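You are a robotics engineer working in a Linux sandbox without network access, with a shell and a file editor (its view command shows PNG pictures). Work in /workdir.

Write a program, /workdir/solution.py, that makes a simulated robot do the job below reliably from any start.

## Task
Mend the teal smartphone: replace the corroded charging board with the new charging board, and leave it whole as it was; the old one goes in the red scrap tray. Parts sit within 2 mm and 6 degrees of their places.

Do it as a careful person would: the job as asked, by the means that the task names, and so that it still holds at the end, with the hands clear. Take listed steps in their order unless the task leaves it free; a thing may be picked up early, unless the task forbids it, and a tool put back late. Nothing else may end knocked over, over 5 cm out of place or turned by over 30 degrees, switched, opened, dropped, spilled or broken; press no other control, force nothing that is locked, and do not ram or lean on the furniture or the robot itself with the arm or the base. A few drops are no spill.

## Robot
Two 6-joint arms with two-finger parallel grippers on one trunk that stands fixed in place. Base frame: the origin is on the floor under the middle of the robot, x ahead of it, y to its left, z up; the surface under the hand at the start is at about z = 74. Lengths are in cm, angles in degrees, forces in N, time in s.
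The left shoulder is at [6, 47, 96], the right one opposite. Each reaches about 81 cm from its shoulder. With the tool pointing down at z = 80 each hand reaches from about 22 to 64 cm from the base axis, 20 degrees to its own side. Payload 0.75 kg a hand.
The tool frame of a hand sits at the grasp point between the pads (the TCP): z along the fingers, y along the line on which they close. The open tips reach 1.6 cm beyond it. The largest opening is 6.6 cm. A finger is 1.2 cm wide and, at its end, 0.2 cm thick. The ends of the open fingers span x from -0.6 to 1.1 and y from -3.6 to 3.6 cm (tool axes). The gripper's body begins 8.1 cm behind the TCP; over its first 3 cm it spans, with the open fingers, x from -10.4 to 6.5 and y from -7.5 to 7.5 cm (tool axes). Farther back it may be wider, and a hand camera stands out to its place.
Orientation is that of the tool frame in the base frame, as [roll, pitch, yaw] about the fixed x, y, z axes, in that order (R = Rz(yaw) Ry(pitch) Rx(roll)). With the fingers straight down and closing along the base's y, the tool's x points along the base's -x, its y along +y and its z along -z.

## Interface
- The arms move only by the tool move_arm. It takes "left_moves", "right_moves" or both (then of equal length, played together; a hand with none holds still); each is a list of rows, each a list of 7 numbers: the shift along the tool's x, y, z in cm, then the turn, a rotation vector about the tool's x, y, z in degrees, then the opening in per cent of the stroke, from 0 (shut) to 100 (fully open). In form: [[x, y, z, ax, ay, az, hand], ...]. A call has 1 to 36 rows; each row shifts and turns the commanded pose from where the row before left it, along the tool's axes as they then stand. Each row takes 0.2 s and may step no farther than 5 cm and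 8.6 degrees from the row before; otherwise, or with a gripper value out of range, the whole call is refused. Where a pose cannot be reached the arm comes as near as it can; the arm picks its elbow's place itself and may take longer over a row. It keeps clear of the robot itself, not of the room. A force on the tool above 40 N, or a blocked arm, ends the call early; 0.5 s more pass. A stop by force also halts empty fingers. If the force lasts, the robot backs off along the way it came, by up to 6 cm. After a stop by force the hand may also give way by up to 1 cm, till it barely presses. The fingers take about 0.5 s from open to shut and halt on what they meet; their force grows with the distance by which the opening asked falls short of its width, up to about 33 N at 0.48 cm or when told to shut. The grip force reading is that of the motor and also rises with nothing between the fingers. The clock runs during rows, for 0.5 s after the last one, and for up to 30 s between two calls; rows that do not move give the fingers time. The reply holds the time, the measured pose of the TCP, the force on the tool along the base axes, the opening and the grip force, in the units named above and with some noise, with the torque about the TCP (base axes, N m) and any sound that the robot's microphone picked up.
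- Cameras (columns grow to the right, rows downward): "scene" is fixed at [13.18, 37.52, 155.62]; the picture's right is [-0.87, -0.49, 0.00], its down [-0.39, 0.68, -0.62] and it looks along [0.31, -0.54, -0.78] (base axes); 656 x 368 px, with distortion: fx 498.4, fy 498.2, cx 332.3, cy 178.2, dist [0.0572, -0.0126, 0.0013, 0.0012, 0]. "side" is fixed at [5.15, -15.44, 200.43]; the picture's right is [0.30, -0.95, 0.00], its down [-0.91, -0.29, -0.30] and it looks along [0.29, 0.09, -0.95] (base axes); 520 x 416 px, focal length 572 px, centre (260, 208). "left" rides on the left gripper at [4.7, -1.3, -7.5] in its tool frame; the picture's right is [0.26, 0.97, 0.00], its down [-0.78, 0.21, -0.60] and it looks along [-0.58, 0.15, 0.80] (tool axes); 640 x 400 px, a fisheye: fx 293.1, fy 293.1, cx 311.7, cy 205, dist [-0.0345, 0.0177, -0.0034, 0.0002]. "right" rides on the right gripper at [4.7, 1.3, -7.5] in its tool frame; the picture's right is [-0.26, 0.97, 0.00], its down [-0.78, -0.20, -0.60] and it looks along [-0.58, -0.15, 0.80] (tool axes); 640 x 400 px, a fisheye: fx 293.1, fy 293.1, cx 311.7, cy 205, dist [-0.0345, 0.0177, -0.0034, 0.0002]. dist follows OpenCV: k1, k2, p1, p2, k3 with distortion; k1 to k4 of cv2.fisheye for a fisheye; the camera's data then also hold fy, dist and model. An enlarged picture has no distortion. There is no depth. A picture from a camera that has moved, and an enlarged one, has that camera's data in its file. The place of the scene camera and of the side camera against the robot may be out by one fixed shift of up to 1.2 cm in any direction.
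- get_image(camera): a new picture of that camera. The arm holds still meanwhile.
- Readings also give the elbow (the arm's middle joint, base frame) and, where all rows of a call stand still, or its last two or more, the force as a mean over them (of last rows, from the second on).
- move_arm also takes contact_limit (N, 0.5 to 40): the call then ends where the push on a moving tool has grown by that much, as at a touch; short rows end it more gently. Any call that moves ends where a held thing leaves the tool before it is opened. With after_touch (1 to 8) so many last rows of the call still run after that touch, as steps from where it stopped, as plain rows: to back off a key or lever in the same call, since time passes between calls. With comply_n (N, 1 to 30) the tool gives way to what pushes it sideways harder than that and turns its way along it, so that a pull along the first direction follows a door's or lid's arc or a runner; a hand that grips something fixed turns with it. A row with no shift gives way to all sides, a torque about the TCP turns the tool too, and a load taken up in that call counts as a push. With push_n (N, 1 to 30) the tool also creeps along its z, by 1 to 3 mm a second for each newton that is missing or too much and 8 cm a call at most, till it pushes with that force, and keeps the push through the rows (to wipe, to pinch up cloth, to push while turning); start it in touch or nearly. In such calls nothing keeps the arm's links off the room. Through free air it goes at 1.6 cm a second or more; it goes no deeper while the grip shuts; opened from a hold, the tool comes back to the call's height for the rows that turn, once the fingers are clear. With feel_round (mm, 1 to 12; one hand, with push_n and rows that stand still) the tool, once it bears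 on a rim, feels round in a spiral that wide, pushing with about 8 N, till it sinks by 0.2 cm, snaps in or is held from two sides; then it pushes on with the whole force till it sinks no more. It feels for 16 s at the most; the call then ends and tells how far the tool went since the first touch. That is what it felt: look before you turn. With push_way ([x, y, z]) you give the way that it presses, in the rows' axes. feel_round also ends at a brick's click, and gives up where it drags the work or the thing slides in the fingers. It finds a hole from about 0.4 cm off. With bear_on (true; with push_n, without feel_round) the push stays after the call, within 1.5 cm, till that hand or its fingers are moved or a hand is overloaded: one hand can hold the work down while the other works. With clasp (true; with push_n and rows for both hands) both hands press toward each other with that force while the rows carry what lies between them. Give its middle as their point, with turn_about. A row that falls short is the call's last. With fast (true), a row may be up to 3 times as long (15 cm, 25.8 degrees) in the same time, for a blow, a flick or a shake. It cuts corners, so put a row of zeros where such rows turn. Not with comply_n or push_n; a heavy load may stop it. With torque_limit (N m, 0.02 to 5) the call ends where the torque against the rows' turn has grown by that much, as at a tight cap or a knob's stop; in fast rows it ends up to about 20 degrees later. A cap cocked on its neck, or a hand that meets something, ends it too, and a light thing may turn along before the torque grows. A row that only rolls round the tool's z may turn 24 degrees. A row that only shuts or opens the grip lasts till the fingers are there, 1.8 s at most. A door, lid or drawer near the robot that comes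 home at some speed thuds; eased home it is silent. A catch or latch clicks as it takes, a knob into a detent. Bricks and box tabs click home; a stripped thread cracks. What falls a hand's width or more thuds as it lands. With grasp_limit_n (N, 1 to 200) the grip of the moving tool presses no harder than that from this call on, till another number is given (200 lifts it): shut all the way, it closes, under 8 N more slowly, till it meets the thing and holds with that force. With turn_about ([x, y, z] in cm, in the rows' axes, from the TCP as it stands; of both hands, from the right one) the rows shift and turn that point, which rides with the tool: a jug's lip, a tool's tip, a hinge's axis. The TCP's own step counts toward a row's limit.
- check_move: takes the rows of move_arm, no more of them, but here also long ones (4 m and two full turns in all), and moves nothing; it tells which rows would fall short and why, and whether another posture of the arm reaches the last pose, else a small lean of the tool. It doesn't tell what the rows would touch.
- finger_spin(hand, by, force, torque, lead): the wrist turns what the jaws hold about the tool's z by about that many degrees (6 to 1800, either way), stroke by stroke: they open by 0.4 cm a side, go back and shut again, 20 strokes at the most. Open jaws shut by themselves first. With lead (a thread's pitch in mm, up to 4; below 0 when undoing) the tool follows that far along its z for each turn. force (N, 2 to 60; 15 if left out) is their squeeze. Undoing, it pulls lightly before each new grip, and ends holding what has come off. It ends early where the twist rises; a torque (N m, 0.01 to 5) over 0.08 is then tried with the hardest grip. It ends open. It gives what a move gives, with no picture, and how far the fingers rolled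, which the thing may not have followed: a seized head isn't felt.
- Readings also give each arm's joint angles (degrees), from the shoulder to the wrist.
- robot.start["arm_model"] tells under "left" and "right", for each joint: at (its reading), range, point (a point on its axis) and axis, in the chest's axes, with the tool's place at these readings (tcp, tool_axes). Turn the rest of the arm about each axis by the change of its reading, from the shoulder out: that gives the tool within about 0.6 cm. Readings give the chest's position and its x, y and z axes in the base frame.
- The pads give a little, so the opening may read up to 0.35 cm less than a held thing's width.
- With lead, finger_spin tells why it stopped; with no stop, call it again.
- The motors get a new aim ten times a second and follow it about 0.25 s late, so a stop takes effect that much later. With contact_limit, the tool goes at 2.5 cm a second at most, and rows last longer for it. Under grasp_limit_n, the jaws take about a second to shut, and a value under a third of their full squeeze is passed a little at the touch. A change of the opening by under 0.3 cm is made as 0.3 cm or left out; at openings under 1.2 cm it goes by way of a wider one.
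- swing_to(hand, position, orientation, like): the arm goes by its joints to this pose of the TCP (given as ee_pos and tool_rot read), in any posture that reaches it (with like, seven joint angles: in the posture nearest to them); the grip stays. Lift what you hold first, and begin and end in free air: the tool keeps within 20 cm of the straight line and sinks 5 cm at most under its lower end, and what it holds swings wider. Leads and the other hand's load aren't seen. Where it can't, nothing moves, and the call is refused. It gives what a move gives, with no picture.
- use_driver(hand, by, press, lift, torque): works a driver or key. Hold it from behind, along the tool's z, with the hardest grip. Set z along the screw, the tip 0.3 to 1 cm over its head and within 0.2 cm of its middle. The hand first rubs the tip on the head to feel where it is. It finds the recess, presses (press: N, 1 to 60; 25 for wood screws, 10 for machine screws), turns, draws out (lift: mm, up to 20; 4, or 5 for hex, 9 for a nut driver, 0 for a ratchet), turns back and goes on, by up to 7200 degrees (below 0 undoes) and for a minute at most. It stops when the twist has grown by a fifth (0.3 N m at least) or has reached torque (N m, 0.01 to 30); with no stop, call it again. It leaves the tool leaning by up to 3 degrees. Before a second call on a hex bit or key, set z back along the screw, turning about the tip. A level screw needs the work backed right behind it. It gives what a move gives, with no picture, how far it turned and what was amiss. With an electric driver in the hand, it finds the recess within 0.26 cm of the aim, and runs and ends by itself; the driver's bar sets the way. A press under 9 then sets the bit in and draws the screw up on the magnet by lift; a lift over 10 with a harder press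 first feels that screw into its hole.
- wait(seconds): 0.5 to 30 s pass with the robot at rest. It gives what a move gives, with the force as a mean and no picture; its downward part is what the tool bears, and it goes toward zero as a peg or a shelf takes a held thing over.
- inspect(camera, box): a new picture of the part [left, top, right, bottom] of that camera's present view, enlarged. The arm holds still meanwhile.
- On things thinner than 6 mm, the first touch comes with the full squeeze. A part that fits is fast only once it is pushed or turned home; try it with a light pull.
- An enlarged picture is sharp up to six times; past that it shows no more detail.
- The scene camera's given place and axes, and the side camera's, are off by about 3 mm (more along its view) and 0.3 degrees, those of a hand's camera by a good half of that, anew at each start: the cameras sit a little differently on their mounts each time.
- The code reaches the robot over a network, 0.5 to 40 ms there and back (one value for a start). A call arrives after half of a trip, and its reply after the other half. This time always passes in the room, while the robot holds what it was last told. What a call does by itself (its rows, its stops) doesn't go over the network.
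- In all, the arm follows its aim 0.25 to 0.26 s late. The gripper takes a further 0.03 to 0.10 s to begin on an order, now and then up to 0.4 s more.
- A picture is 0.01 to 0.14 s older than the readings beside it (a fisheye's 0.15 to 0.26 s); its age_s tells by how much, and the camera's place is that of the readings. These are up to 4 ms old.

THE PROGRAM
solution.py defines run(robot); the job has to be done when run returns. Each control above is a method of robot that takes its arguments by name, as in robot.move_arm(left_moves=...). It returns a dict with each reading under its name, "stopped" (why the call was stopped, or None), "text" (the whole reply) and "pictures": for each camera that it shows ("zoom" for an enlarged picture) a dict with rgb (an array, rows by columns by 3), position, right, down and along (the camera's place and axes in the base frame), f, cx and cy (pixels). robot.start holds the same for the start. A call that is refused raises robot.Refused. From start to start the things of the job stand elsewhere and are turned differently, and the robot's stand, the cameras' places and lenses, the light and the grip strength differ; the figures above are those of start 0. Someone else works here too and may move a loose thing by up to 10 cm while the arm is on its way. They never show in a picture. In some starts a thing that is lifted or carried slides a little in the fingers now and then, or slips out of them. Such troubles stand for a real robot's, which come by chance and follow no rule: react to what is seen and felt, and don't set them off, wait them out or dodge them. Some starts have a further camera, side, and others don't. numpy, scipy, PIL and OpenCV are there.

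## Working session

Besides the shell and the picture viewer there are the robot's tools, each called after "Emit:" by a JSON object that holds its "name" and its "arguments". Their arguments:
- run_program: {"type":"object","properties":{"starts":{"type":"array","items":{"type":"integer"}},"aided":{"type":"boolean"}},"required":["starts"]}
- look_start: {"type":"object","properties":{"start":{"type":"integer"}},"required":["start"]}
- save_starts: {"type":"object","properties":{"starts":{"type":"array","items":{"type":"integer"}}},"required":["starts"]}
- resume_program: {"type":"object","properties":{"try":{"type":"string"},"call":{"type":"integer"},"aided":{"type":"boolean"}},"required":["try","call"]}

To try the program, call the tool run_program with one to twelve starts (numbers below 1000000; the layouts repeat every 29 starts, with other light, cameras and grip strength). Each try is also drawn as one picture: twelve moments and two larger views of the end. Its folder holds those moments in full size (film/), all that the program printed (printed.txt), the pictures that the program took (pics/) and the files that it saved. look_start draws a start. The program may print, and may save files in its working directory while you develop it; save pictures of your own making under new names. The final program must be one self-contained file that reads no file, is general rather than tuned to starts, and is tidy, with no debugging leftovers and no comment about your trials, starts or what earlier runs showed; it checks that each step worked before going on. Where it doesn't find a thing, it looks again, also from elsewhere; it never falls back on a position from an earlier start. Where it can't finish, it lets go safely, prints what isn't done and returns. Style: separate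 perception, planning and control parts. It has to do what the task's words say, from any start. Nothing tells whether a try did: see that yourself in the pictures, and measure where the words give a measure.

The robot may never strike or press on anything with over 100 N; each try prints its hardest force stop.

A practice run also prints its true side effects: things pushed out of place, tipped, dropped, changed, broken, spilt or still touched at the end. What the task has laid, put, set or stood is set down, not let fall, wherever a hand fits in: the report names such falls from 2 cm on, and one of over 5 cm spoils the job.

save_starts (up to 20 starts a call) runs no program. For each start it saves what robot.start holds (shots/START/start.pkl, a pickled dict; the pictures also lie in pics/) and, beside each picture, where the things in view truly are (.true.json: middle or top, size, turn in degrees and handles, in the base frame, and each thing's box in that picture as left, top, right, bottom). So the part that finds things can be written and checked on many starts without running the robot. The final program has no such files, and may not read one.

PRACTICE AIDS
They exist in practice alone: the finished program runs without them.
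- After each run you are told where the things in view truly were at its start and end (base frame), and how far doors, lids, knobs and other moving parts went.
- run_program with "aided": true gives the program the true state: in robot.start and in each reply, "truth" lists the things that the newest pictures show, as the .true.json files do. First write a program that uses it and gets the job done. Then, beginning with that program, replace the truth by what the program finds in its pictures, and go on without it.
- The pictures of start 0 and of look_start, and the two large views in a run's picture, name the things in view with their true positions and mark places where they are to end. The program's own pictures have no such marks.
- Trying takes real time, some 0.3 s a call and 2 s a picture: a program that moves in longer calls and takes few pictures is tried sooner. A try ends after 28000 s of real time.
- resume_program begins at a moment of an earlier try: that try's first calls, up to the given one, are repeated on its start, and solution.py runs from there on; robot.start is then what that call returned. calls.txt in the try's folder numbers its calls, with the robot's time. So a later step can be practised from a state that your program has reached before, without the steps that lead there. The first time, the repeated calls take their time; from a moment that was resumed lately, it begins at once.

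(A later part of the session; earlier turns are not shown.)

```bash
cd /workdir && cat src/d_vision.py src/f_kin.py src/g_arm.py
```

```text
# ----------------------------------------------------------------------------- perception

class View:
    """A picture with its lens.  Points are given in the camera's own frame."""

    def __init__(self, picture):
        self.rgb = picture["rgb"]
        self.height, self.width = self.rgb.shape[:2]
        self.focal = np.array([picture["f"], picture.get("fy", picture["f"])], float)
        self.centre = np.array([picture["cx"], picture["cy"]], float) - 0.5
        self.model, self.dist = picture.get("model"), picture.get("dist")
        axes = np.c_[picture["right"], picture["down"], picture["along"]]
        self.pose = pose(picture["position"], Rotation.from_matrix(axes).as_matrix())
        self.smooth = cv2.GaussianBlur(self.rgb.astype(np.float32), (0, 0), 0.8)

    def bend(self, flat):
        k, r2 = self.dist, (flat ** 2).sum(-1, keepdims=True)
        x, y = flat[..., :1], flat[..., 1:]
        skew = np.concatenate([2 * k[2] * x * y + k[3] * (r2 + 2 * x * x),
                               k[2] * (r2 + 2 * y * y) + 2 * k[3] * x * y], -1)
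        return flat * (1 + r2 * (k[0] + r2 * (k[1] + r2 * k[4]))) + skew

    def stretch(self, angle):
        k, a2 = self.dist, angle ** 2
        return 1 + a2 * (k[0] + a2 * (k[1] + a2 * (k[2] + a2 * k[3])))

    def project(self, points):
        if self.model == "fisheye":
            radius = np.linalg.norm(points[..., :2], axis=-1, keepdims=True) + 1e-12
            angle = np.arctan2(radius, points[..., 2:])
            flat = points[..., :2] / radius * angle * self.stretch(angle)
        else:
            flat = points[..., :2] / np.maximum(points[..., 2:], 1e-3)
            if self.model:
                flat = self.bend(np.clip(flat, -1.5, 1.5))
        return flat * self.focal + self.centre

    def rays(self, pixels):
        flat = (pixels - self.centre) / self.focal
        if self.model == "fisheye":
            angle = radius = np.linalg.norm(flat, axis=-1, keepdims=True) + 1e-12
            for _ in range(5):
                angle = radius / self.stretch(angle)
            return np.concatenate([flat / radius * np.sin(angle), np.cos(angle)], -1)
        ideal = flat
        for _ in range(5 if self.model else 0):
            ideal = ideal + flat - self.bend(ideal)
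        rays = np.concatenate([ideal, np.ones_like(ideal[..., :1])], -1)
        return rays / np.linalg.norm(rays, axis=-1, keepdims=True)

    def holds(self, pixels, margin=3):
        inside = (pixels > margin).all(-1) & (pixels < [self.width - 1 - margin, self.height - 1 - margin]).all(-1)
        if self.model == "fisheye":
            inside &= np.linalg.norm((pixels - self.centre) / self.focal, axis=-1) < 1.0
        return inside

    def sample(self, pixels):
        grid = pixels.astype(np.float32).reshape(len(pixels), -1, 2)
        values = cv2.remap(self.smooth, grid[..., 0], grid[..., 1], cv2.INTER_LINEAR, borderMode=cv2.BORDER_REPLICATE)
        return values.reshape(*pixels.shape[:-1], 3)


def enlarge(robot, camera, lens, points, least):
    """A new, enlarged picture of a square that holds these points, given in the camera's frame, as far as it can."""
    pixels = np.clip(lens.project(points), 0, [lens.width, lens.height])
    half = np.clip(np.ptp(pixels, axis=0).max() / 2 + 8, least / 2, lens.height / 2)
    middle = np.clip((pixels.min(0) + pixels.max(0)) / 2, half, [lens.width - half, lens.height - half])
    return View(robot.inspect(camera=camera, box=[int(v) for v in np.r_[middle - half, middle + half]])["pictures"]["zoom"])


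def cast(scene, rays):
    """Depth, colour and index of the body that each camera ray meets first in a list of (body, pose)."""
    depth, colour, which = np.full(len(rays), np.inf), np.tile(BENCH_GREY, (len(rays), 1)), np.full(len(rays), -1)
    for index, (body, place) in enumerate(scene):
        back = inverse(place)
        d, c = body.cast(back[:3, 3], rays @ back[:3, :3].T)
        nearer = d < depth
        depth[nearer], colour[nearer], which[nearer] = d[nearer], c[nearer], index
    return depth, colour, which


def tone(colour):
    return np.log(colour + 18.0)


class Edges:
    """The visible edge points of some bodies in one view, with the edge strength across each of them."""

    STRIDE = 0.5

    def __init__(self, view, scene, targets, frame, reach, limit=900, vague=()):
        self.view = view
        points = np.concatenate([apply(scene[i][1], scene[i][0].points) for i in targets])
        tangents = np.concatenate([scene[i][0].tangents @ scene[i][1][:3, :3].T for i in targets])
        pixels = view.project(points)
        keep = np.flatnonzero(view.holds(pixels, 5) & (points[:, 2] > 1))
        keep = keep[np.random.default_rng(0).permutation(len(keep))[:3 * limit]]
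        points, tangents, pixels = points[keep], tangents[keep], pixels[keep]
        self.index = keep  # DEV
        along = view.project(points + 0.01 * tangents) - pixels
        normals = along[:, ::-1] * [1, -1] / (np.linalg.norm(along, axis=1, keepdims=True) + 1e-12)
        offsets = np.array([0, -1.3, 1.3, -5.0, 5.0])
        probes = pixels[None] + offsets[:, None, None] * normals[None]
        depth, colour, which = cast(scene, view.rays(probes.reshape(-1, 2)))
        depth, colour, which = depth.reshape(5, -1), colour.reshape(5, -1, 3), which.reshape(5, -1)
        distance = np.linalg.norm(points, axis=1)
        contrast = tone(colour[2]) - tone(colour[1])
        good = (depth[0] > distance - 0.01) & ~np.isin(which, vague).any(0)
        good &= np.linalg.norm(contrast, axis=1) > 0.55
        keep = np.flatnonzero(good)[:limit]
        self.points = apply(inverse(frame), points[keep])
        self.index = self.index[keep]  # DEV
        self.pixels, self.normals = pixels[keep], normals[keep]
        self.scale = view.focal[0] / np.median(distance[keep]) if len(keep) else 1.0
        self.count = len(keep)
        self.span = int(np.ceil((reach * self.scale + 2) / self.STRIDE))
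        if self.count:
            self.measure(contrast[keep])

    def measure(self, contrast):
        steps = np.arange(-self.span - 3, self.span + 4) * self.STRIDE
        sideways = self.normals[:, None, ::-1] * [1, -1]
        line = self.pixels[:, None] + steps[None, :, None] * self.normals[:, None]
        values = sum(self.view.sample(line + k * sideways) for k in (-1.5, 0, 1.5)) / 3
        size = np.linalg.norm(contrast, axis=1)[:, None]
        way = (contrast / size)[:, None]
        change = tone(values[:, 6:]) - tone(values[:, :-6])
        match = (change * way).sum(2)
        stray = np.linalg.norm(change - match[..., None] * way, axis=2)
        self.strength = np.tanh(np.maximum(match - 0.6 * stray, 0) / (0.45 * np.minimum(size, 1.6)))
        self.slope = ((values[:, 5:-1] - values[:, 1:-5]) * np.sign(way)).sum(2)

    def shifts(self, frame):
        """How far each point has moved across its edge, in pixels, with the bodies at this pose."""
        return ((self.view.project(apply(frame, self.points)) - self.pixels) * self.normals).sum(1)

    def jacobian(self, frame):
        base = self.shifts(frame)
        return base, np.stack([(self.shifts(frame @ nudge(d * 1e-3)) - base) * 1e3 for d in np.eye(6)], 1)

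    def nearest(self, shifts, window):
        """For each point the best edge near its present shift: its place in pixels, and its strength."""
        rows = np.arange(self.count)
        steps = np.arange(-self.span, self.span + 1) * self.STRIDE
        weighted = self.strength * np.exp(-0.5 * ((steps - shifts[:, None]) / window) ** 2)
        index = np.clip(weighted.argmax(1), 1, 2 * self.span - 1)
        strength = self.strength[rows, index]
        for _ in range(3):
            around = np.stack([self.slope[rows, index + k] for k in (0, -1, 1)])
            index = np.clip(index + np.array([0, -1, 1])[around.argmax(0)], 1, 2 * self.span - 1)
        a, b, c = (self.slope[rows, index + k] for k in (-1, 0, 1))
        fine = np.clip(0.5 * (a - c) / np.minimum(a - 2 * b + c, -1e-6), -0.6, 0.6)
        return steps[index] + fine * self.STRIDE, strength


class Fit:
    """The motion that brings some bodies to where a view shows them, and the share of their edges found there."""

    def __init__(self, motion, support=0.0, count=0):
        self.motion, self.support, self.count = motion, support, count


def sweep(edges, frame, reach, twist, depth):
    """The best shift and turn in the frame's own plane, and shift along the line of sight, out of a grid."""
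    cell = max(reach / 10, 1.0 / edges.scale)
    line = np.arange(-int(reach / cell), int(reach / cell) + 1) * cell
    grid = np.stack(np.meshgrid(line, line), -1).reshape(-1, 2)
    radius, distance = np.linalg.norm(edges.points[:, :2], axis=1).max(), np.linalg.norm(frame[:3, 3])
    turns = int(min(8, np.radians(twist) * radius / cell + 0.5))
    layers = int(min(2, depth / distance * radius / cell + 0.5))
    rows = np.arange(min(edges.count, 300))
    strength = maximum_filter1d(edges.strength[rows], max(1, int(cell * edges.scale / edges.STRIDE)), axis=1)
    moved = grid @ edges.jacobian(frame)[1][rows, :2].T
    best, best_score = frame, -1.0
    for layer in np.arange(-layers, layers + 1) / max(layers, 1):
        for share in np.arange(-turns, turns + 1) / max(turns, 1):
            lifted = pose(frame[:3, 3] * layer * depth / distance) @ frame
            shifts = edges.shifts(lifted @ pose(yaw=share * twist))[rows] + moved
            index = np.clip((shifts / edges.STRIDE + edges.span + 0.5).astype(int), 0, 2 * edges.span)
            score = strength[rows, index].sum(1)
            score *= 1 - 0.08 * (grid ** 2).sum(1) / reach ** 2 - 0.04 * share ** 2 - 0.03 * layer ** 2
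            if score.max() > best_score:
                best, best_score = lifted @ pose([*grid[score.argmax()], 0], yaw=share * twist), score.max()
    return best


def polish(edges, frame, prior, spread, windows):
    """Robust least squares on the edge distances, with the pose held to its prior by the given spread."""
    stiffness = np.diag(1.0 / np.asarray(spread, float) ** 2)
    for window in windows:
        shifts, jacobian = edges.jacobian(frame)
        places, strength = edges.nearest(shifts, window)
        misses = places - shifts
        weights = strength * np.exp(-0.5 * (misses / window) ** 2) * (strength > 0.2) / (4.0 * window) ** 2
        normal = stiffness + jacobian.T @ (jacobian * weights[:, None])
        pull = jacobian.T @ (weights * misses) - stiffness @ step_of(inverse(prior) @ frame)
        frame = frame @ nudge(np.linalg.solve(normal, pull))
    return frame, float(np.mean((np.abs(misses) < max(1.5, 0.025 * edges.scale)) & (strength > 0.3)))


def fit(view, movers, others, vague, pivot, spread, reach=0.3, twist=0.0):
    """Match some bodies to a view.  All bodies come as (body, pose), in the frame in which the view has its pose.

    The others and the vague ones hide what lies behind them, and no edge next to a vague one is used.
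    The spread (three shifts, three turns) says how far the movers may be off, along and about the pivot's axes.
    """
    camera = inverse(view.pose)
    prior = frame = camera @ pivot
    still = [(body, camera @ place) for body, place in [*others, *vague]]
    unsure = len(movers) + len(others) + np.arange(len(vague))
    depth, stages = min(spread[2], reach), []
    while reach > 0.22:
        stages.append((reach, twist, depth))
        reach, twist, depth = reach / 4, twist / 4, depth / 2
    for reach, twist, depth in [*stages, (0.12, 0, 0), (0.04, 0, 0)]:
        scene = [(body, frame @ inverse(pivot) @ place) for body, place in movers] + still
        edges = Edges(view, scene, range(len(movers)), frame, 1.6 * reach + 0.05 * twist, vague=unsure)
        if edges.count < 8:
            return Fit(np.eye(4))
        if reach > 0.22:
            frame = sweep(edges, frame, reach, twist, depth)
        widest = max(1.5, (0.15 if reach > 0.22 else 0.3) * reach * edges.scale)
        frame, support = polish(edges, frame, prior, spread, np.geomspace(widest, max(1.0, widest / 3), 5))
    return Fit(view.pose @ frame @ inverse(pivot), support, edges.count)


def from_above(view, height, middle, radius, cell):
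    """The tones of a square on a level plane, as a view shows them, and where it shows them."""
    line = np.arange(-int(radius / cell), int(radius / cell) + 1) * cell
    grid = np.stack([*np.meshgrid(middle[0] + line, middle[1] + line), np.full((len(line),) * 2, height)], -1)
    points = apply(inverse(view.pose), grid)
    pixels = view.project(points)
    seen = view.holds(pixels) & (points[..., 2] > 0.4 * np.linalg.norm(points, axis=-1))
    return tone(view.sample(pixels)), seen


def likely_places(view, body, lift, middle, radius, count=4, yaws=None):
    """Level poses, the likeliest first, at which a body raised by lift looks like a patch of the view."""
    size = body.high[:2] - body.low[:2]
    cell = max(0.1, np.sqrt(size.prod()) / 28)
    x, y = (np.arange(-n, n + 1) * cell for n in (size / 2 / cell + 3).astype(int))
    rays = np.stack([*np.meshgrid(x, y), np.full((len(y), len(x)), -500.0)], -1).reshape(-1, 3)
    rays /= np.linalg.norm(rays, axis=1, keepdims=True)
    colours = cast([(body, pose(-body.middle - [0, 0, 500]))], rays)[1].reshape(len(y), len(x), 3)
    pattern = cv2.GaussianBlur(tone(colours).astype(np.float32), (0, 0), 0.8)
    pattern -= pattern.mean((0, 1))
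    tones, seen = from_above(view, 0.75 * body.high[2] + 0.25 * body.low[2] + lift, middle, 1.42 * radius + size.max() / 2, cell)
    if not seen.any():
        return []
    tones[~seen] = np.median(tones[seen], 0)
    tones = cv2.GaussianBlur(tones, (0, 0), 0.6)
    centre, found = (len(tones) - 1) / 2, []
    step = 10 if size.max() < 6 else 6
    for yaw in np.arange(0, 360, step) if yaws is None else yaws:
        turned = cv2.warpAffine(tones, cv2.getRotationMatrix2D((centre, centre), float(yaw), 1), tones.shape[:2],
                                borderMode=cv2.BORDER_REPLICATE)
        spread = (cv2.blur(turned ** 2, (len(x), len(y))) - cv2.blur(turned, (len(x), len(y))) ** 2).sum(2)
        match = sum(cv2.filter2D(turned[..., k], -1, pattern[..., k]) for k in range(3)) / (len(x) * len(y))
        score = 2 * match / (spread + pattern.var((0, 1)).sum())
        for row, column in np.argwhere((score == cv2.dilate(score, np.ones((9, 9)))) & (score > 0.2)):
            offset = turn([0, 0, yaw])[:2, :2] @ (np.array([column, row]) - centre) * cell
            if np.abs(offset).max() < radius:
                found.append((score[row, column], middle[:2] + offset, yaw))
    places = []
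    for _, spot, yaw in sorted(found, key=lambda entry: -entry[0]):
        if len(places) < count and all(np.linalg.norm(spot - other) > 0.4 * size.min() or abs(wrap(yaw - turned)) > 50
                                       for other, turned in places):
            places.append((spot, yaw))
    return [pose([*spot, lift], yaw=yaw) @ pose([*-body.middle[:2], 0]) for spot, yaw in places]


def likeness(view, body, place, others=(), vague=()):
    """How well the colours on and round a body agree with a view, from -1 to 1."""
    x, y = (np.linspace(body.low[k] - 0.3, body.high[k] + 0.3, 70) for k in (0, 1))
    camera = inverse(view.pose)
    grid = np.stack([*np.meshgrid(x, y), np.full((70, 70), body.high[2])], -1).reshape(-1, 3)
    pixels = view.project(apply(camera @ place, grid))
    _, colours, which = cast([(b, camera @ p) for b, p in [(body, place), *others, *vague]], view.rays(pixels))
    seen = view.holds(pixels) & (which <= len(others))
    if (seen & (which == 0)).sum() < 400:
        return 0.0
    drawn, shown = (tones - tones.mean(0) for tones in (tone(colours[seen]), tone(view.sample(pixels))[seen]))
    return float(2 * (drawn * shown).sum() / ((drawn ** 2).sum() + (shown ** 2).sum()))


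def half_turned(body, place):
    return place @ pose(body.middle, yaw=180) @ pose(-body.middle)


def bare_bench(view, middle, radius, cell):
    """Which cells of a square about the holder this view shows as empty bench top."""
    tones, seen = from_above(view, BENCH, middle, radius, cell)
    tones = cv2.GaussianBlur(tones, (0, 0), 1.0)
    steep = np.sqrt(sum((np.gradient(tones, cell, axis=k) ** 2).sum(2) for k in (0, 1)))
    colourless = np.ptp(tones - np.median(tones[seen], 0), axis=2) < 0.25 if seen.any() else seen
    count, labels = cv2.connectedComponents((seen & colourless & (steep < 0.12)).astype(np.uint8), connectivity=4)
    line = (np.arange(len(tones)) - len(tones) // 2) * cell
    outside = np.maximum(np.abs(line + middle[0])[None] - HOLDER.high[0], np.abs(line + middle[1])[:, None] - HOLDER.high[1])
    ring = (outside > 0) & (outside < 6) & (labels > 0)
    free = np.zeros(seen.shape, bool)
    if ring.sum() * cell ** 2 > 10:
        brightness = tones[ring].sum(1)
        usual = np.median(tones[ring][brightness >= np.median(brightness)], 0)
        for label in np.flatnonzero(np.bincount(labels.ravel())[1:] * cell ** 2 > 15) + 1:
            difference = np.median(tones[labels == label], 0) - usual
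            if np.ptp(difference) < 0.08 and abs(difference.mean()) < 0.3:
                free |= labels == label
    return free


# ----------------------------------------------------------------------------- control

class Chain:
    """The kinematics of one arm, in the base frame."""

    LIVE = [0, 1, 3, 4, 5, 6]

    def __init__(self, start, side):
        model = start["arm_model"][side]
        chest = np.array(start["chest position"]).round(1)
        self.zero = np.array(model["at"])[self.LIVE]
        self.range = np.array(model["range"])[self.LIVE]
        self.points = np.array(model["point"])[self.LIVE] + chest
        self.axes = np.array(model["axis"])[self.LIVE]
        self.axes /= np.linalg.norm(self.axes, axis=1, keepdims=True)
        self.tool = pose(model["tcp"] + chest, Rotation.from_matrix(np.transpose(model["tool_axes"])).as_matrix())
        self.shoulder, self.wrist = self.points[1], apply(inverse(self.tool), self.points[4])

    def forward(self, joints):
        """The tool's pose and its Jacobian, per degree."""
        carried, axes, points = np.eye(4), [], []
        for axis, point, rotation in zip(self.axes, self.points, turn(self.axes * (joints - self.zero)[:, None])):
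            axes.append(carried[:3, :3] @ axis)
            points.append(apply(carried, point))
            carried = carried @ pose(point - rotation @ point, rotation)
        tool = carried @ self.tool
        return tool, np.c_[np.radians(np.cross(axes, tool[:3, 3] - np.array(points))), axes].T

    def solve(self, tool, joints):
        for _ in range(80):
            now, jacobian = self.forward(joints)
            step = np.linalg.solve(jacobian.T @ jacobian + 1e-5 * np.eye(6), jacobian.T @ miss(tool, now))
            joints = joints + step * min(1.0, 15 / (np.abs(step).max() + 1e-12))
            if np.abs(step).max() < 1e-4:
                break
        return joints

    def posture(self, tool):
        """The joint angles for a tool pose, found from the posture at the start."""
        heading = tool[:3, 3] - self.shoulder, self.tool[:3, 3] - self.shoulder
        guess = self.zero.copy()
        guess[0] += wrap(np.degrees(np.arctan2(*heading[0][1::-1]) - np.arctan2(*heading[1][1::-1]))) * self.axes[0, 2]
        guess[5] += yaw_of(tool @ inverse(self.forward(guess)[0])) * np.sign(self.axes[5, 2])
        joints = self.solve(tool, guess)
        joints[5] = self.range[5].mean() + wrap(joints[5] - self.range[5].mean())
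        return joints

    def stretch(self, tool):
        """How far the wrist is from the shoulder with the tool at this pose."""
        return np.linalg.norm(apply(tool, self.wrist) - self.shoulder)


def miss(goal, now):
    """The shift and the turn, along the outer axes, that lead from one pose to another."""
    return np.r_[goal[:3, 3] - now[:3, 3], turn_of(goal[:3, :3] @ now[:3, :3].T)]


class Arm:
    """One soft arm.  Its joints stick within a band about their aim, so each aim is led by that band."""

    BAND = np.array([0.17, 1.15, 0.2, 0.08, 0.22, 0.12])
    TOLERANCE = np.array([0.03, 0.03, 0.08, 0.8, 0.8, 0.5])
    RELUCTANCE = np.array([3.0, 2.0, 1.5, 0.4, 0.5, 0.3])

    def __init__(self, robot, side):
        self.robot, self.side, self.chain = robot, side, Chain(robot.start, side)
        self.opening, self.offset = 100.0, np.array([0, -0.6, 0, 0, 0, 0])
        self.note(robot.start)
        self.aim = self.tool.copy()

    def note(self, reply):
        """Take over the readings of a reply."""
        side = self.side
        rotation = Rotation.from_euler("xyz", reply[side + "_tool_rot"], degrees=True).as_matrix()
        self.tool = pose(reply[side + "_ee_pos"], rotation)
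        self.joints = self.chain.solve(self.tool, np.array(reply[side + "_joint angles"])[Chain.LIVE])
        self.gap, self.force = reply[side + "_finger_gap"], np.array(reply[side + "_force"])
        self.stopped = reply.get("stopped")
        self.heard = " ".join(line for line in reply.get("text", "").split("\n") if line.startswith("heard"))

    def send(self, aims, rest=0, **options):
        """Run through these joint aims, one row for each."""
        rows = []
        for joints in aims:
            target = self.chain.forward(joints)[0]
            step = step_of(inverse(self.aim) @ target)
            for left in range(int(max(np.linalg.norm(step[:3]) / 4.5, np.linalg.norm(step[3:]) / 8) + 1), 0, -1):
                step = (step_of(inverse(self.aim) @ target) / left).round(2)
                self.aim = self.aim @ nudge(step)
                rows.append([*map(float, step), self.opening])
        rows += [[0.0] * 6 + [self.opening]] * rest
        for first in range(0, len(rows), 36):
            self.note(self.robot.move_arm(**{self.side + "_moves": rows[first:first + 36]}, **options))
            if self.stopped:
                self.aim = self.tool.copy()
                break

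    def follow(self, path, rest=0, learn=0.5, **options):
        """Move through a list of joint positions."""
        steps = np.diff([self.joints, *path], axis=0)
        self.send(np.array(path) + self.offset + self.BAND * np.tanh(steps / 0.06), rest, **options)
        if not self.stopped:
            self.offset = self.offset + learn * np.clip(path[-1] - self.joints, -0.8, 0.8)

    def line(self, goal, pace):
        """Joint positions along the straight way to a tool pose."""
        joints, end = self.joints, self.chain.posture(goal)
        count = int(max(np.linalg.norm(miss(goal, self.tool)[:3]) / pace, np.abs(end - joints)[3:].max() / 7.5) + 1)
        path = []
        for share in np.arange(1, count + 1) / count:
            between = self.chain.forward(self.joints + share * (end - self.joints))[0]
            between[:3, 3] = self.tool[:3, 3] + share * (goal[:3, 3] - self.tool[:3, 3])
            joints = self.chain.solve(between, joints)
            path.append(joints)
        return path

    def near(self, goal, point):
        """Joints close to the present ones that put a point of the tool where it is at the goal pose."""
        joints = self.joints.copy()
        for _ in range(3):
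            tool, jacobian = self.chain.forward(joints)
            jacobian[:3] += np.radians(np.cross(jacobian[3:].T, tool[:3, :3] @ point)).T
            error = miss(goal @ pose(point), tool @ pose(point))
            joints += np.linalg.lstsq(np.r_[jacobian / self.TOLERANCE[:, None], np.diag(self.RELUCTANCE)],
                                      np.r_[error / self.TOLERANCE, self.RELUCTANCE * (self.joints - joints)],
                                      rcond=None)[0]
        return joints
```

```bash
cd /workdir && cat src/h_hand.py src/i_bench.py src/j_plan.py
```

```text
TIP = pose([0.4, 0, 1.59])
STROKE = 6.6


def attitude(yaw=0.0, lean=0.0):
    """Fingers down and closing across the given heading, with their tips leaning toward it."""
    return turn([0, 0, yaw]) @ turn([0, -lean, 0]) @ np.diag([-1.0, 1.0, -1.0])


def raised(place, height):
    return pose([0, 0, height]) @ place


class Hand:
    """An arm with its fingers and its camera.  It is steered by the pose of its finger tips in the holder's frame."""

    def __init__(self, robot, side, holder):
        self.robot, self.side, self.arm = robot, side, Arm(robot, side)
        self.lens = View(robot.start["pictures"][side])
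        self.nominal = inverse(self.arm.chain.tool) @ self.lens.pose
        self.mount, self.base = self.nominal.copy(), inverse(holder)
        self.shift, self.skew = np.zeros(3), np.eye(3)
        self.anchored, self.squeeze = False, 200

    @property
    def tip(self):
        read = self.base @ self.arm.tool @ TIP
        return pose(read[:3, 3] + self.shift, self.skew @ read[:3, :3])

    @property
    def camera(self):
        return self.tip @ inverse(TIP) @ self.mount

    def fingers(self):
        return [(FINGERS[sign], self.tip @ inverse(TIP) @ pose([0, sign * self.arm.gap / 2, 0])) for sign in (-1, 1)]

    def tool_for(self, tip):
        return inverse(self.base) @ pose(tip[:3, 3] - self.shift, self.skew.T @ tip[:3, :3]) @ inverse(TIP)

    def correct(self, motion):
        """Take into account that the fixed things appear moved by this much."""
        true, tip = inverse(motion) @ self.tip, self.tip
        self.shift = self.shift + true[:3, 3] - tip[:3, 3]
        self.skew = true[:3, :3] @ tip[:3, :3].T @ self.skew

    def stretch(self, tip):
        """How far the arm has to reach for a pose; infinite if a joint would come to its end."""
        chain, tool = self.arm.chain, self.tool_for(tip)
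        stretch = chain.stretch(tool)
        if stretch > 60:
            return stretch
        joints = chain.posture(tool)
        return stretch if ((joints > chain.range[:, 0] + 4) & (joints < chain.range[:, 1] - 4)).all() else np.inf

    def look(self, points=None, least=110):
        """A picture, enlarged so that it holds these points if any are given."""
        if points is None:
            view = View(self.robot.get_image(camera=self.side)["pictures"][self.side])
        else:
            view = enlarge(self.robot, self.side, self.lens, apply(inverse(self.camera), points), least)
        self.arm.tool = view.pose @ inverse(self.nominal)
        view.pose = self.camera
        return view

    def calibrate(self):
        """Find how the camera sits on the hand, from a picture of the open fingers."""
        view = self.look(np.concatenate([apply(place, body.corners[:4]) for body, place in self.fingers()]), 280)
        result = fit(view, self.fingers(), [], [], self.tip, [0.2, 0.2, 0.2, 0.2, 0.2, 0.2], reach=0.35)
        if result.support > 0.6:
            self.mount = inverse(result.motion @ self.tip @ inverse(TIP)) @ self.camera
        return result.support > 0.6

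    def check(self):
        if self.arm.stopped:
            raise Trouble(f"the {self.side} arm stopped: {self.arm.stopped}")

    def grip(self, opening, squeeze=200):
        self.arm.opening = float(np.clip(100 * opening / STROKE, 0, 100))
        self.arm.send([], rest=2, **({} if squeeze == self.squeeze else {"grasp_limit_n": squeeze}))
        self.squeeze = squeeze

    def go(self, tip, pace=3.0, **options):
        self.arm.follow(self.arm.line(self.tool_for(tip), pace), **options)
        self.check()

    def rise(self, height, pace=1.0, **options):
        self.go(raised(self.tip, height), pace, **{"learn": 0.0, **options})

    def travel(self, tip, floor):
        """Go to a pose in free air, no lower than the floor on the way, and come to rest for a picture."""
        far = np.linalg.norm((tip - self.tip)[:2, 3]) > 1.5
        if far and self.tip[2, 3] < floor - 0.4:
            self.rise(floor - self.tip[2, 3])
        if far and tip[2, 3] < floor - 0.3:
            self.go(raised(tip, floor - tip[2, 3]))
            self.go(tip, pace=1.0, rest=1)
        else:
            self.go(tip, rest=2)

    def step(self, tip, point=(0, 0, 0), **options):
        """One small move that puts a point, given in the frame of the tips, where it is at this pose."""
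        joints = self.arm.near(self.tool_for(tip), apply(TIP, point))
        self.arm.follow([(joints + self.arm.joints) / 2, joints], **options)
        self.check()

    def settle(self, tip, points, across, upright, tries=4):
        """Step toward a pose till the readings put these points within the given distances of their goals."""
        for _ in range(tries):
            self.step(tip, np.mean(points, 0), rest=1)
            errors = apply(self.tip, points) - apply(tip, points)
            if np.linalg.norm(errors[:, :2], axis=1).max() < across and abs(errors[:, 2].mean()) < upright:
                break


# ----------------------------------------------------------------------------- what lies on the bench

class Thing:
    """A body with its pose in the holder's frame, or with the hand that holds it."""

    def __init__(self, name, body, place=None, two_sided=False):
        self.name, self.body, self.place, self.two_sided = name, body, place, two_sided
        self.hand, self.in_hand, self.seated = None, None, place is not None

    @property
    def pose(self):
        return self.hand.tip @ self.in_hand if self.hand else self.place

    @property
    def middle(self):
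        return apply(self.pose, self.body.middle)

    def corners(self, margin=0.0):
        low, high = self.body.low - [margin, margin, 0], self.body.high + [margin, margin, 0]
        return np.stack(np.meshgrid(*zip(low, high)), -1).reshape(-1, 3)

    def move(self, motion):
        if self.hand:
            self.in_hand = inverse(self.hand.tip) @ motion @ self.pose
        else:
            self.place = motion @ self.place


class Part(Thing):
    """A part of the phone; its body is drawn where it sits in the phone.

    The finger tips take it at grip, heading yaw, where it is width wide and leaves them play to open in the phone.
    It is let go hover above its seat, and then pushed home at the points listed in presses.
    """

    def __init__(self, name, body, grip, yaw, width, play, hover, presses=(), squeeze=200, **options):
        super().__init__(name, body, **{"place": np.eye(4), **options})
        self.grip, self.yaw, self.width, self.play = np.array(grip, float), yaw, width, play
        self.hover, self.presses, self.squeeze = hover, presses, squeeze

    def hold(self, lean):
        """The pose of the finger tips on the part."""
        return pose(self.grip + [0, 0, 0.4 * abs(np.sin(np.radians(lean)))], attitude(self.yaw, lean))


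class Bench:
    """The things of the job, and how pictures tell where they are."""

    def __init__(self):
        on_board = dict(grip=(-5.2, -2.02, 0.5), yaw=0, width=0.73, play=0.77, hover=0.3)
        self.old = Part("corroded board", OLD_BOARD, **on_board)
        self.new = Part("new board", NEW_BOARD, **on_board, place=None)
        self.stack = [
            Part("link cable", CABLE, (2.65, -0.8, 0.5), 0, 1.4, 0.8, 0.2, [(2.65, -0.8), (-4.55, -0.8)], two_sided=True),
            Part("battery", BATTERY, (-0.9, 0, 0.55), 0, 4.4, 0.8, 0.3),
            Part("loudspeaker", SPEAKER, (-5, 1.55, 0.8), 0, 1.5, 0.7, 0.3, two_sided=True),
            Part("connector guard", GUARD, (-5, -0.55, 0.88), -90, 1.7, 0.6, 0.2, [(-4.8, -0.55)], two_sided=True),
            Part("charging coil", COIL, (-0.8, 0, 0.78), 0, 5.0, 0.8, 0.55, squeeze=12, two_sided=True),
            Part("back cover", COVER, (-1.5, 0, 0.65), 0, 5.8, 0.8, 0.4, [(0, 0)])]
        self.cover = self.stack[-1]
        self.holder, self.frame = Thing("holder", HOLDER, np.eye(4)), Thing("frame", FRAME, np.eye(4))
        self.tray, self.pad = Thing("scrap tray", TRAY, two_sided=True), Thing("pad", PAD)
        self.holder.seated = False
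        self.things = [self.holder, self.frame, self.old, self.new, *self.stack, self.tray, self.pad]

    def phone(self):
        return [thing for thing in self.things if thing.seated]

    def surroundings(self, hand, movers):
        """The other things as two lists of (body, pose): those whose pose is sure, and those that ride on the hand."""
        rest = [thing for thing in self.things if thing not in movers and thing.pose is not None]
        loose = [thing for thing in rest if thing.hand or not thing.seated and self.over_holder(thing)]
        return ([(thing.body, thing.pose) for thing in rest if thing not in loose],
                [(thing.body, thing.pose) for thing in loose] + (hand.fingers() if hand else []))

    def over_holder(self, thing):
        return isinstance(thing, Part) and (np.abs(thing.middle[:2]) < HOLDER.high[:2] + 1).all()

    def match(self, hand, view, movers, pivot, spread, reach, twist):
        return fit(view, [(thing.body, thing.pose) for thing in movers], *self.surroundings(hand, movers),
                   pivot, spread, reach, twist)

    def anchor(self, hand, view, reach=0.4):
        """Correct the hand's pose by where a view shows the holder with the phone."""
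        pivot = pose([*np.clip(hand.tip[:2, 3], -5, 5), 0.3])
        for reach in (reach, 2.5 * reach):
            result = self.match(hand, view, [self.holder, *self.phone()], pivot,
                                [reach, reach, reach, 3, 3, 3], reach, 3 * min(reach, 2))
            if result.support > 0.55 and result.count > 120:
                hand.correct(result.motion)
                view.pose = hand.camera
                return True
        return False

    def measure_phone(self, hand, view):
        """The phone has a little play in the holder."""
        result = self.match(hand, view, self.phone(), self.frame.place, [0.05, 0.05, 0.002, 0.02, 0.02, 0.3], 0.15, 0)
        if result.support > 0.6 and result.count > 200:
            for thing in self.phone():
                thing.move(result.motion)

    def measure(self, hand, view, thing, reach, twist, rise=0.3, tilt=1.5):
        """Correct a thing's pose by a view.  It may be off by reach and twist, and up or down by rise and tilt."""
        pivot = thing.pose @ pose(thing.body.middle)
        result = self.match(hand, view, [thing], pivot, [reach, reach, rise, tilt, tilt, max(twist, 1)], reach, twist)
        found = result.support > 0.5 and result.count >= 16
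        if found:
            thing.move(result.motion)
        return found

    def identify(self, hand, view, thing, lifts, middle, radius, yaws=None):
        """The pose at which a view shows a thing best, and how alike they are; its last known pose is not used."""
        others, vague = self.surroundings(hand, [thing])
        best = 0.0, None
        for lift in lifts:
            for place in likely_places(view, thing.body, lift, middle, radius, yaws=yaws):
                reach = float(np.clip(0.15 * np.linalg.norm((thing.body.high - thing.body.low)[:2]), 0.5, 2))
                result = fit(view, [(thing.body, place)], others, vague, place @ pose(thing.body.middle),
                             [reach, reach, 0.4, 1.5, 1.5, 6], reach, 6)
                place = result.motion @ place
                for option in [place] if thing.two_sided else [place, half_turned(thing.body, place)]:
                    score = likeness(view, thing.body, option, others, vague) * min(1.0, result.support / 0.65)
                    if score > best[0]:
                        best = score, option
        return best


# ----------------------------------------------------------------------------- planning

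REACH = 57.0
LEANS = (0, 5, -5, 10, -10, 15, -15, 20, -20)


def easiest_lean(hand, part, places):
    """The least lean with which a hand can hold a part at all these poses, and by how much it then overreaches."""
    best = 0, np.inf
    for lean in LEANS:
        excess = max(hand.stretch(place @ part.hold(lean)) for place in places) - REACH
        if excess < best[1] - 0.3:
            best = lean, excess
        if excess <= 0:
            break
    return best


def footprint(part, place, margin):
    """The outline, on the bench, of a part with the fingers opened on it."""
    fingers = apply(part.hold(0), [(x, y * (part.width / 2 + 0.8), 0) for x in (-0.6, 0.6) for y in (-1, 1)])
    points = np.r_[part.corners(), fingers]
    (x0, y0), (x1, y1) = points.min(0)[:2] - margin, points.max(0)[:2] + margin
    return apply(place, [(x0, y0, 0), (x1, y0, 0), (x1, y1, 0), (x0, y1, 0)])[:, :2]


def on_bench(part, spot, yaw, level=BENCH):
    return pose([*spot, level], yaw=yaw) @ pose(-np.r_[part.body.middle[:2], part.body.low[2]])


class FreeSpace:
    """A map of the bench top that was seen to be bare, with the places set aside for parts."""

    RADIUS, CELL = 36.0, 0.25

    def __init__(self):
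        self.line = np.arange(-int(self.RADIUS / self.CELL), int(self.RADIUS / self.CELL) + 1) * self.CELL
        self.bare = np.zeros((len(self.line),) * 2, bool)
        self.spots = {}

    def add(self, view):
        self.bare |= bare_bench(view, np.zeros(2), self.RADIUS, self.CELL)

    def paint(self, mask, outline, origin, value):
        cv2.fillConvexPoly(mask, cv2.convexHull(np.rint(outline / self.CELL + origin).astype(np.int32)), value)

    def without(self, part, things):
        """The cells that a part may cover."""
        free = cv2.erode(self.bare.astype(np.uint8), np.ones((3, 3)), borderValue=0)
        outlines = [footprint(other, place, 0.3) for other, place in self.spots.items() if other is not part]
        outlines += [apply(thing.pose, thing.corners(1.0))[:, :2] for thing in things
                     if thing is not part and thing.place is not None and not thing.hand]
        for outline in outlines:
            self.paint(free, outline, len(free) // 2, 0)
        return free

    def find(self, part, things, reachers, near):
        """A pose on the bare bench for a part, close to a point and in reach of each (hand, lean)."""
        taken, options = 1.0 - self.without(part, things).astype(np.float32), []
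        spots = np.stack(np.meshgrid(self.line, self.line), -1)
        for yaw in (0, 90, -90):
            place, stamp = on_bench(part, (0, 0), yaw), np.zeros((81, 81), np.uint8)
            self.paint(stamp, footprint(part, place, 0.5), 40, 1)
            cost = np.linalg.norm(spots - near[:2], axis=2) + 6.0 * (yaw != 0)
            cost[cv2.filter2D(taken, -1, stamp.astype(np.float32), borderType=cv2.BORDER_REPLICATE) > 0.5] = np.inf
            for hand, lean in reachers:
                wrist = apply(hand.base @ hand.tool_for(place @ part.hold(lean)), hand.arm.chain.wrist)
                offset = wrist - apply(hand.base, hand.arm.chain.shoulder)
                stretch = np.hypot(np.linalg.norm(spots + offset[:2], axis=2), offset[2])
                cost += 4 * np.maximum(stretch - (REACH - 2), 0)
                from_trunk = np.linalg.norm(spots + (wrist - hand.base[:3, 3])[:2], axis=2)
                cost += 2 * np.maximum(27 - from_trunk, 0)
                cost[(stretch > REACH + 1) | (stretch < 28)] = np.inf
            place = on_bench(part, spots.reshape(-1, 2)[cost.argmin()], yaw)
            if all(hand.stretch(place @ part.hold(lean)) < np.inf for hand, lean in reachers):
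                options.append((cost.min(), place))
        cost, place = min(options, key=lambda option: option[0], default=(np.inf, None))
        return place if cost < np.inf else None


def places_in_tray(tray, part):
    """Poses for a part on the tray's floor that leave room for the fingers."""
    places = []
    for yaw in (0, 30, -30, 60, -60, 90, -90):
        for x in np.arange(-3.0, 3.1, 1.0):
            for y in np.arange(-2.0, 2.1, 1.0):
                place = on_bench(part, apply(tray.place, [x, y, 0])[:2], yaw, tray.middle[2] - 0.7)
                outline = apply(inverse(tray.place), np.c_[footprint(part, place, 0), np.zeros(4)])
                if (np.abs(outline[:, :2]) < TRAY.high[:2] - 1.4).all():
                    places.append((0.3 * np.hypot(x, y) + abs(yaw) / 60, place))
    return places
```

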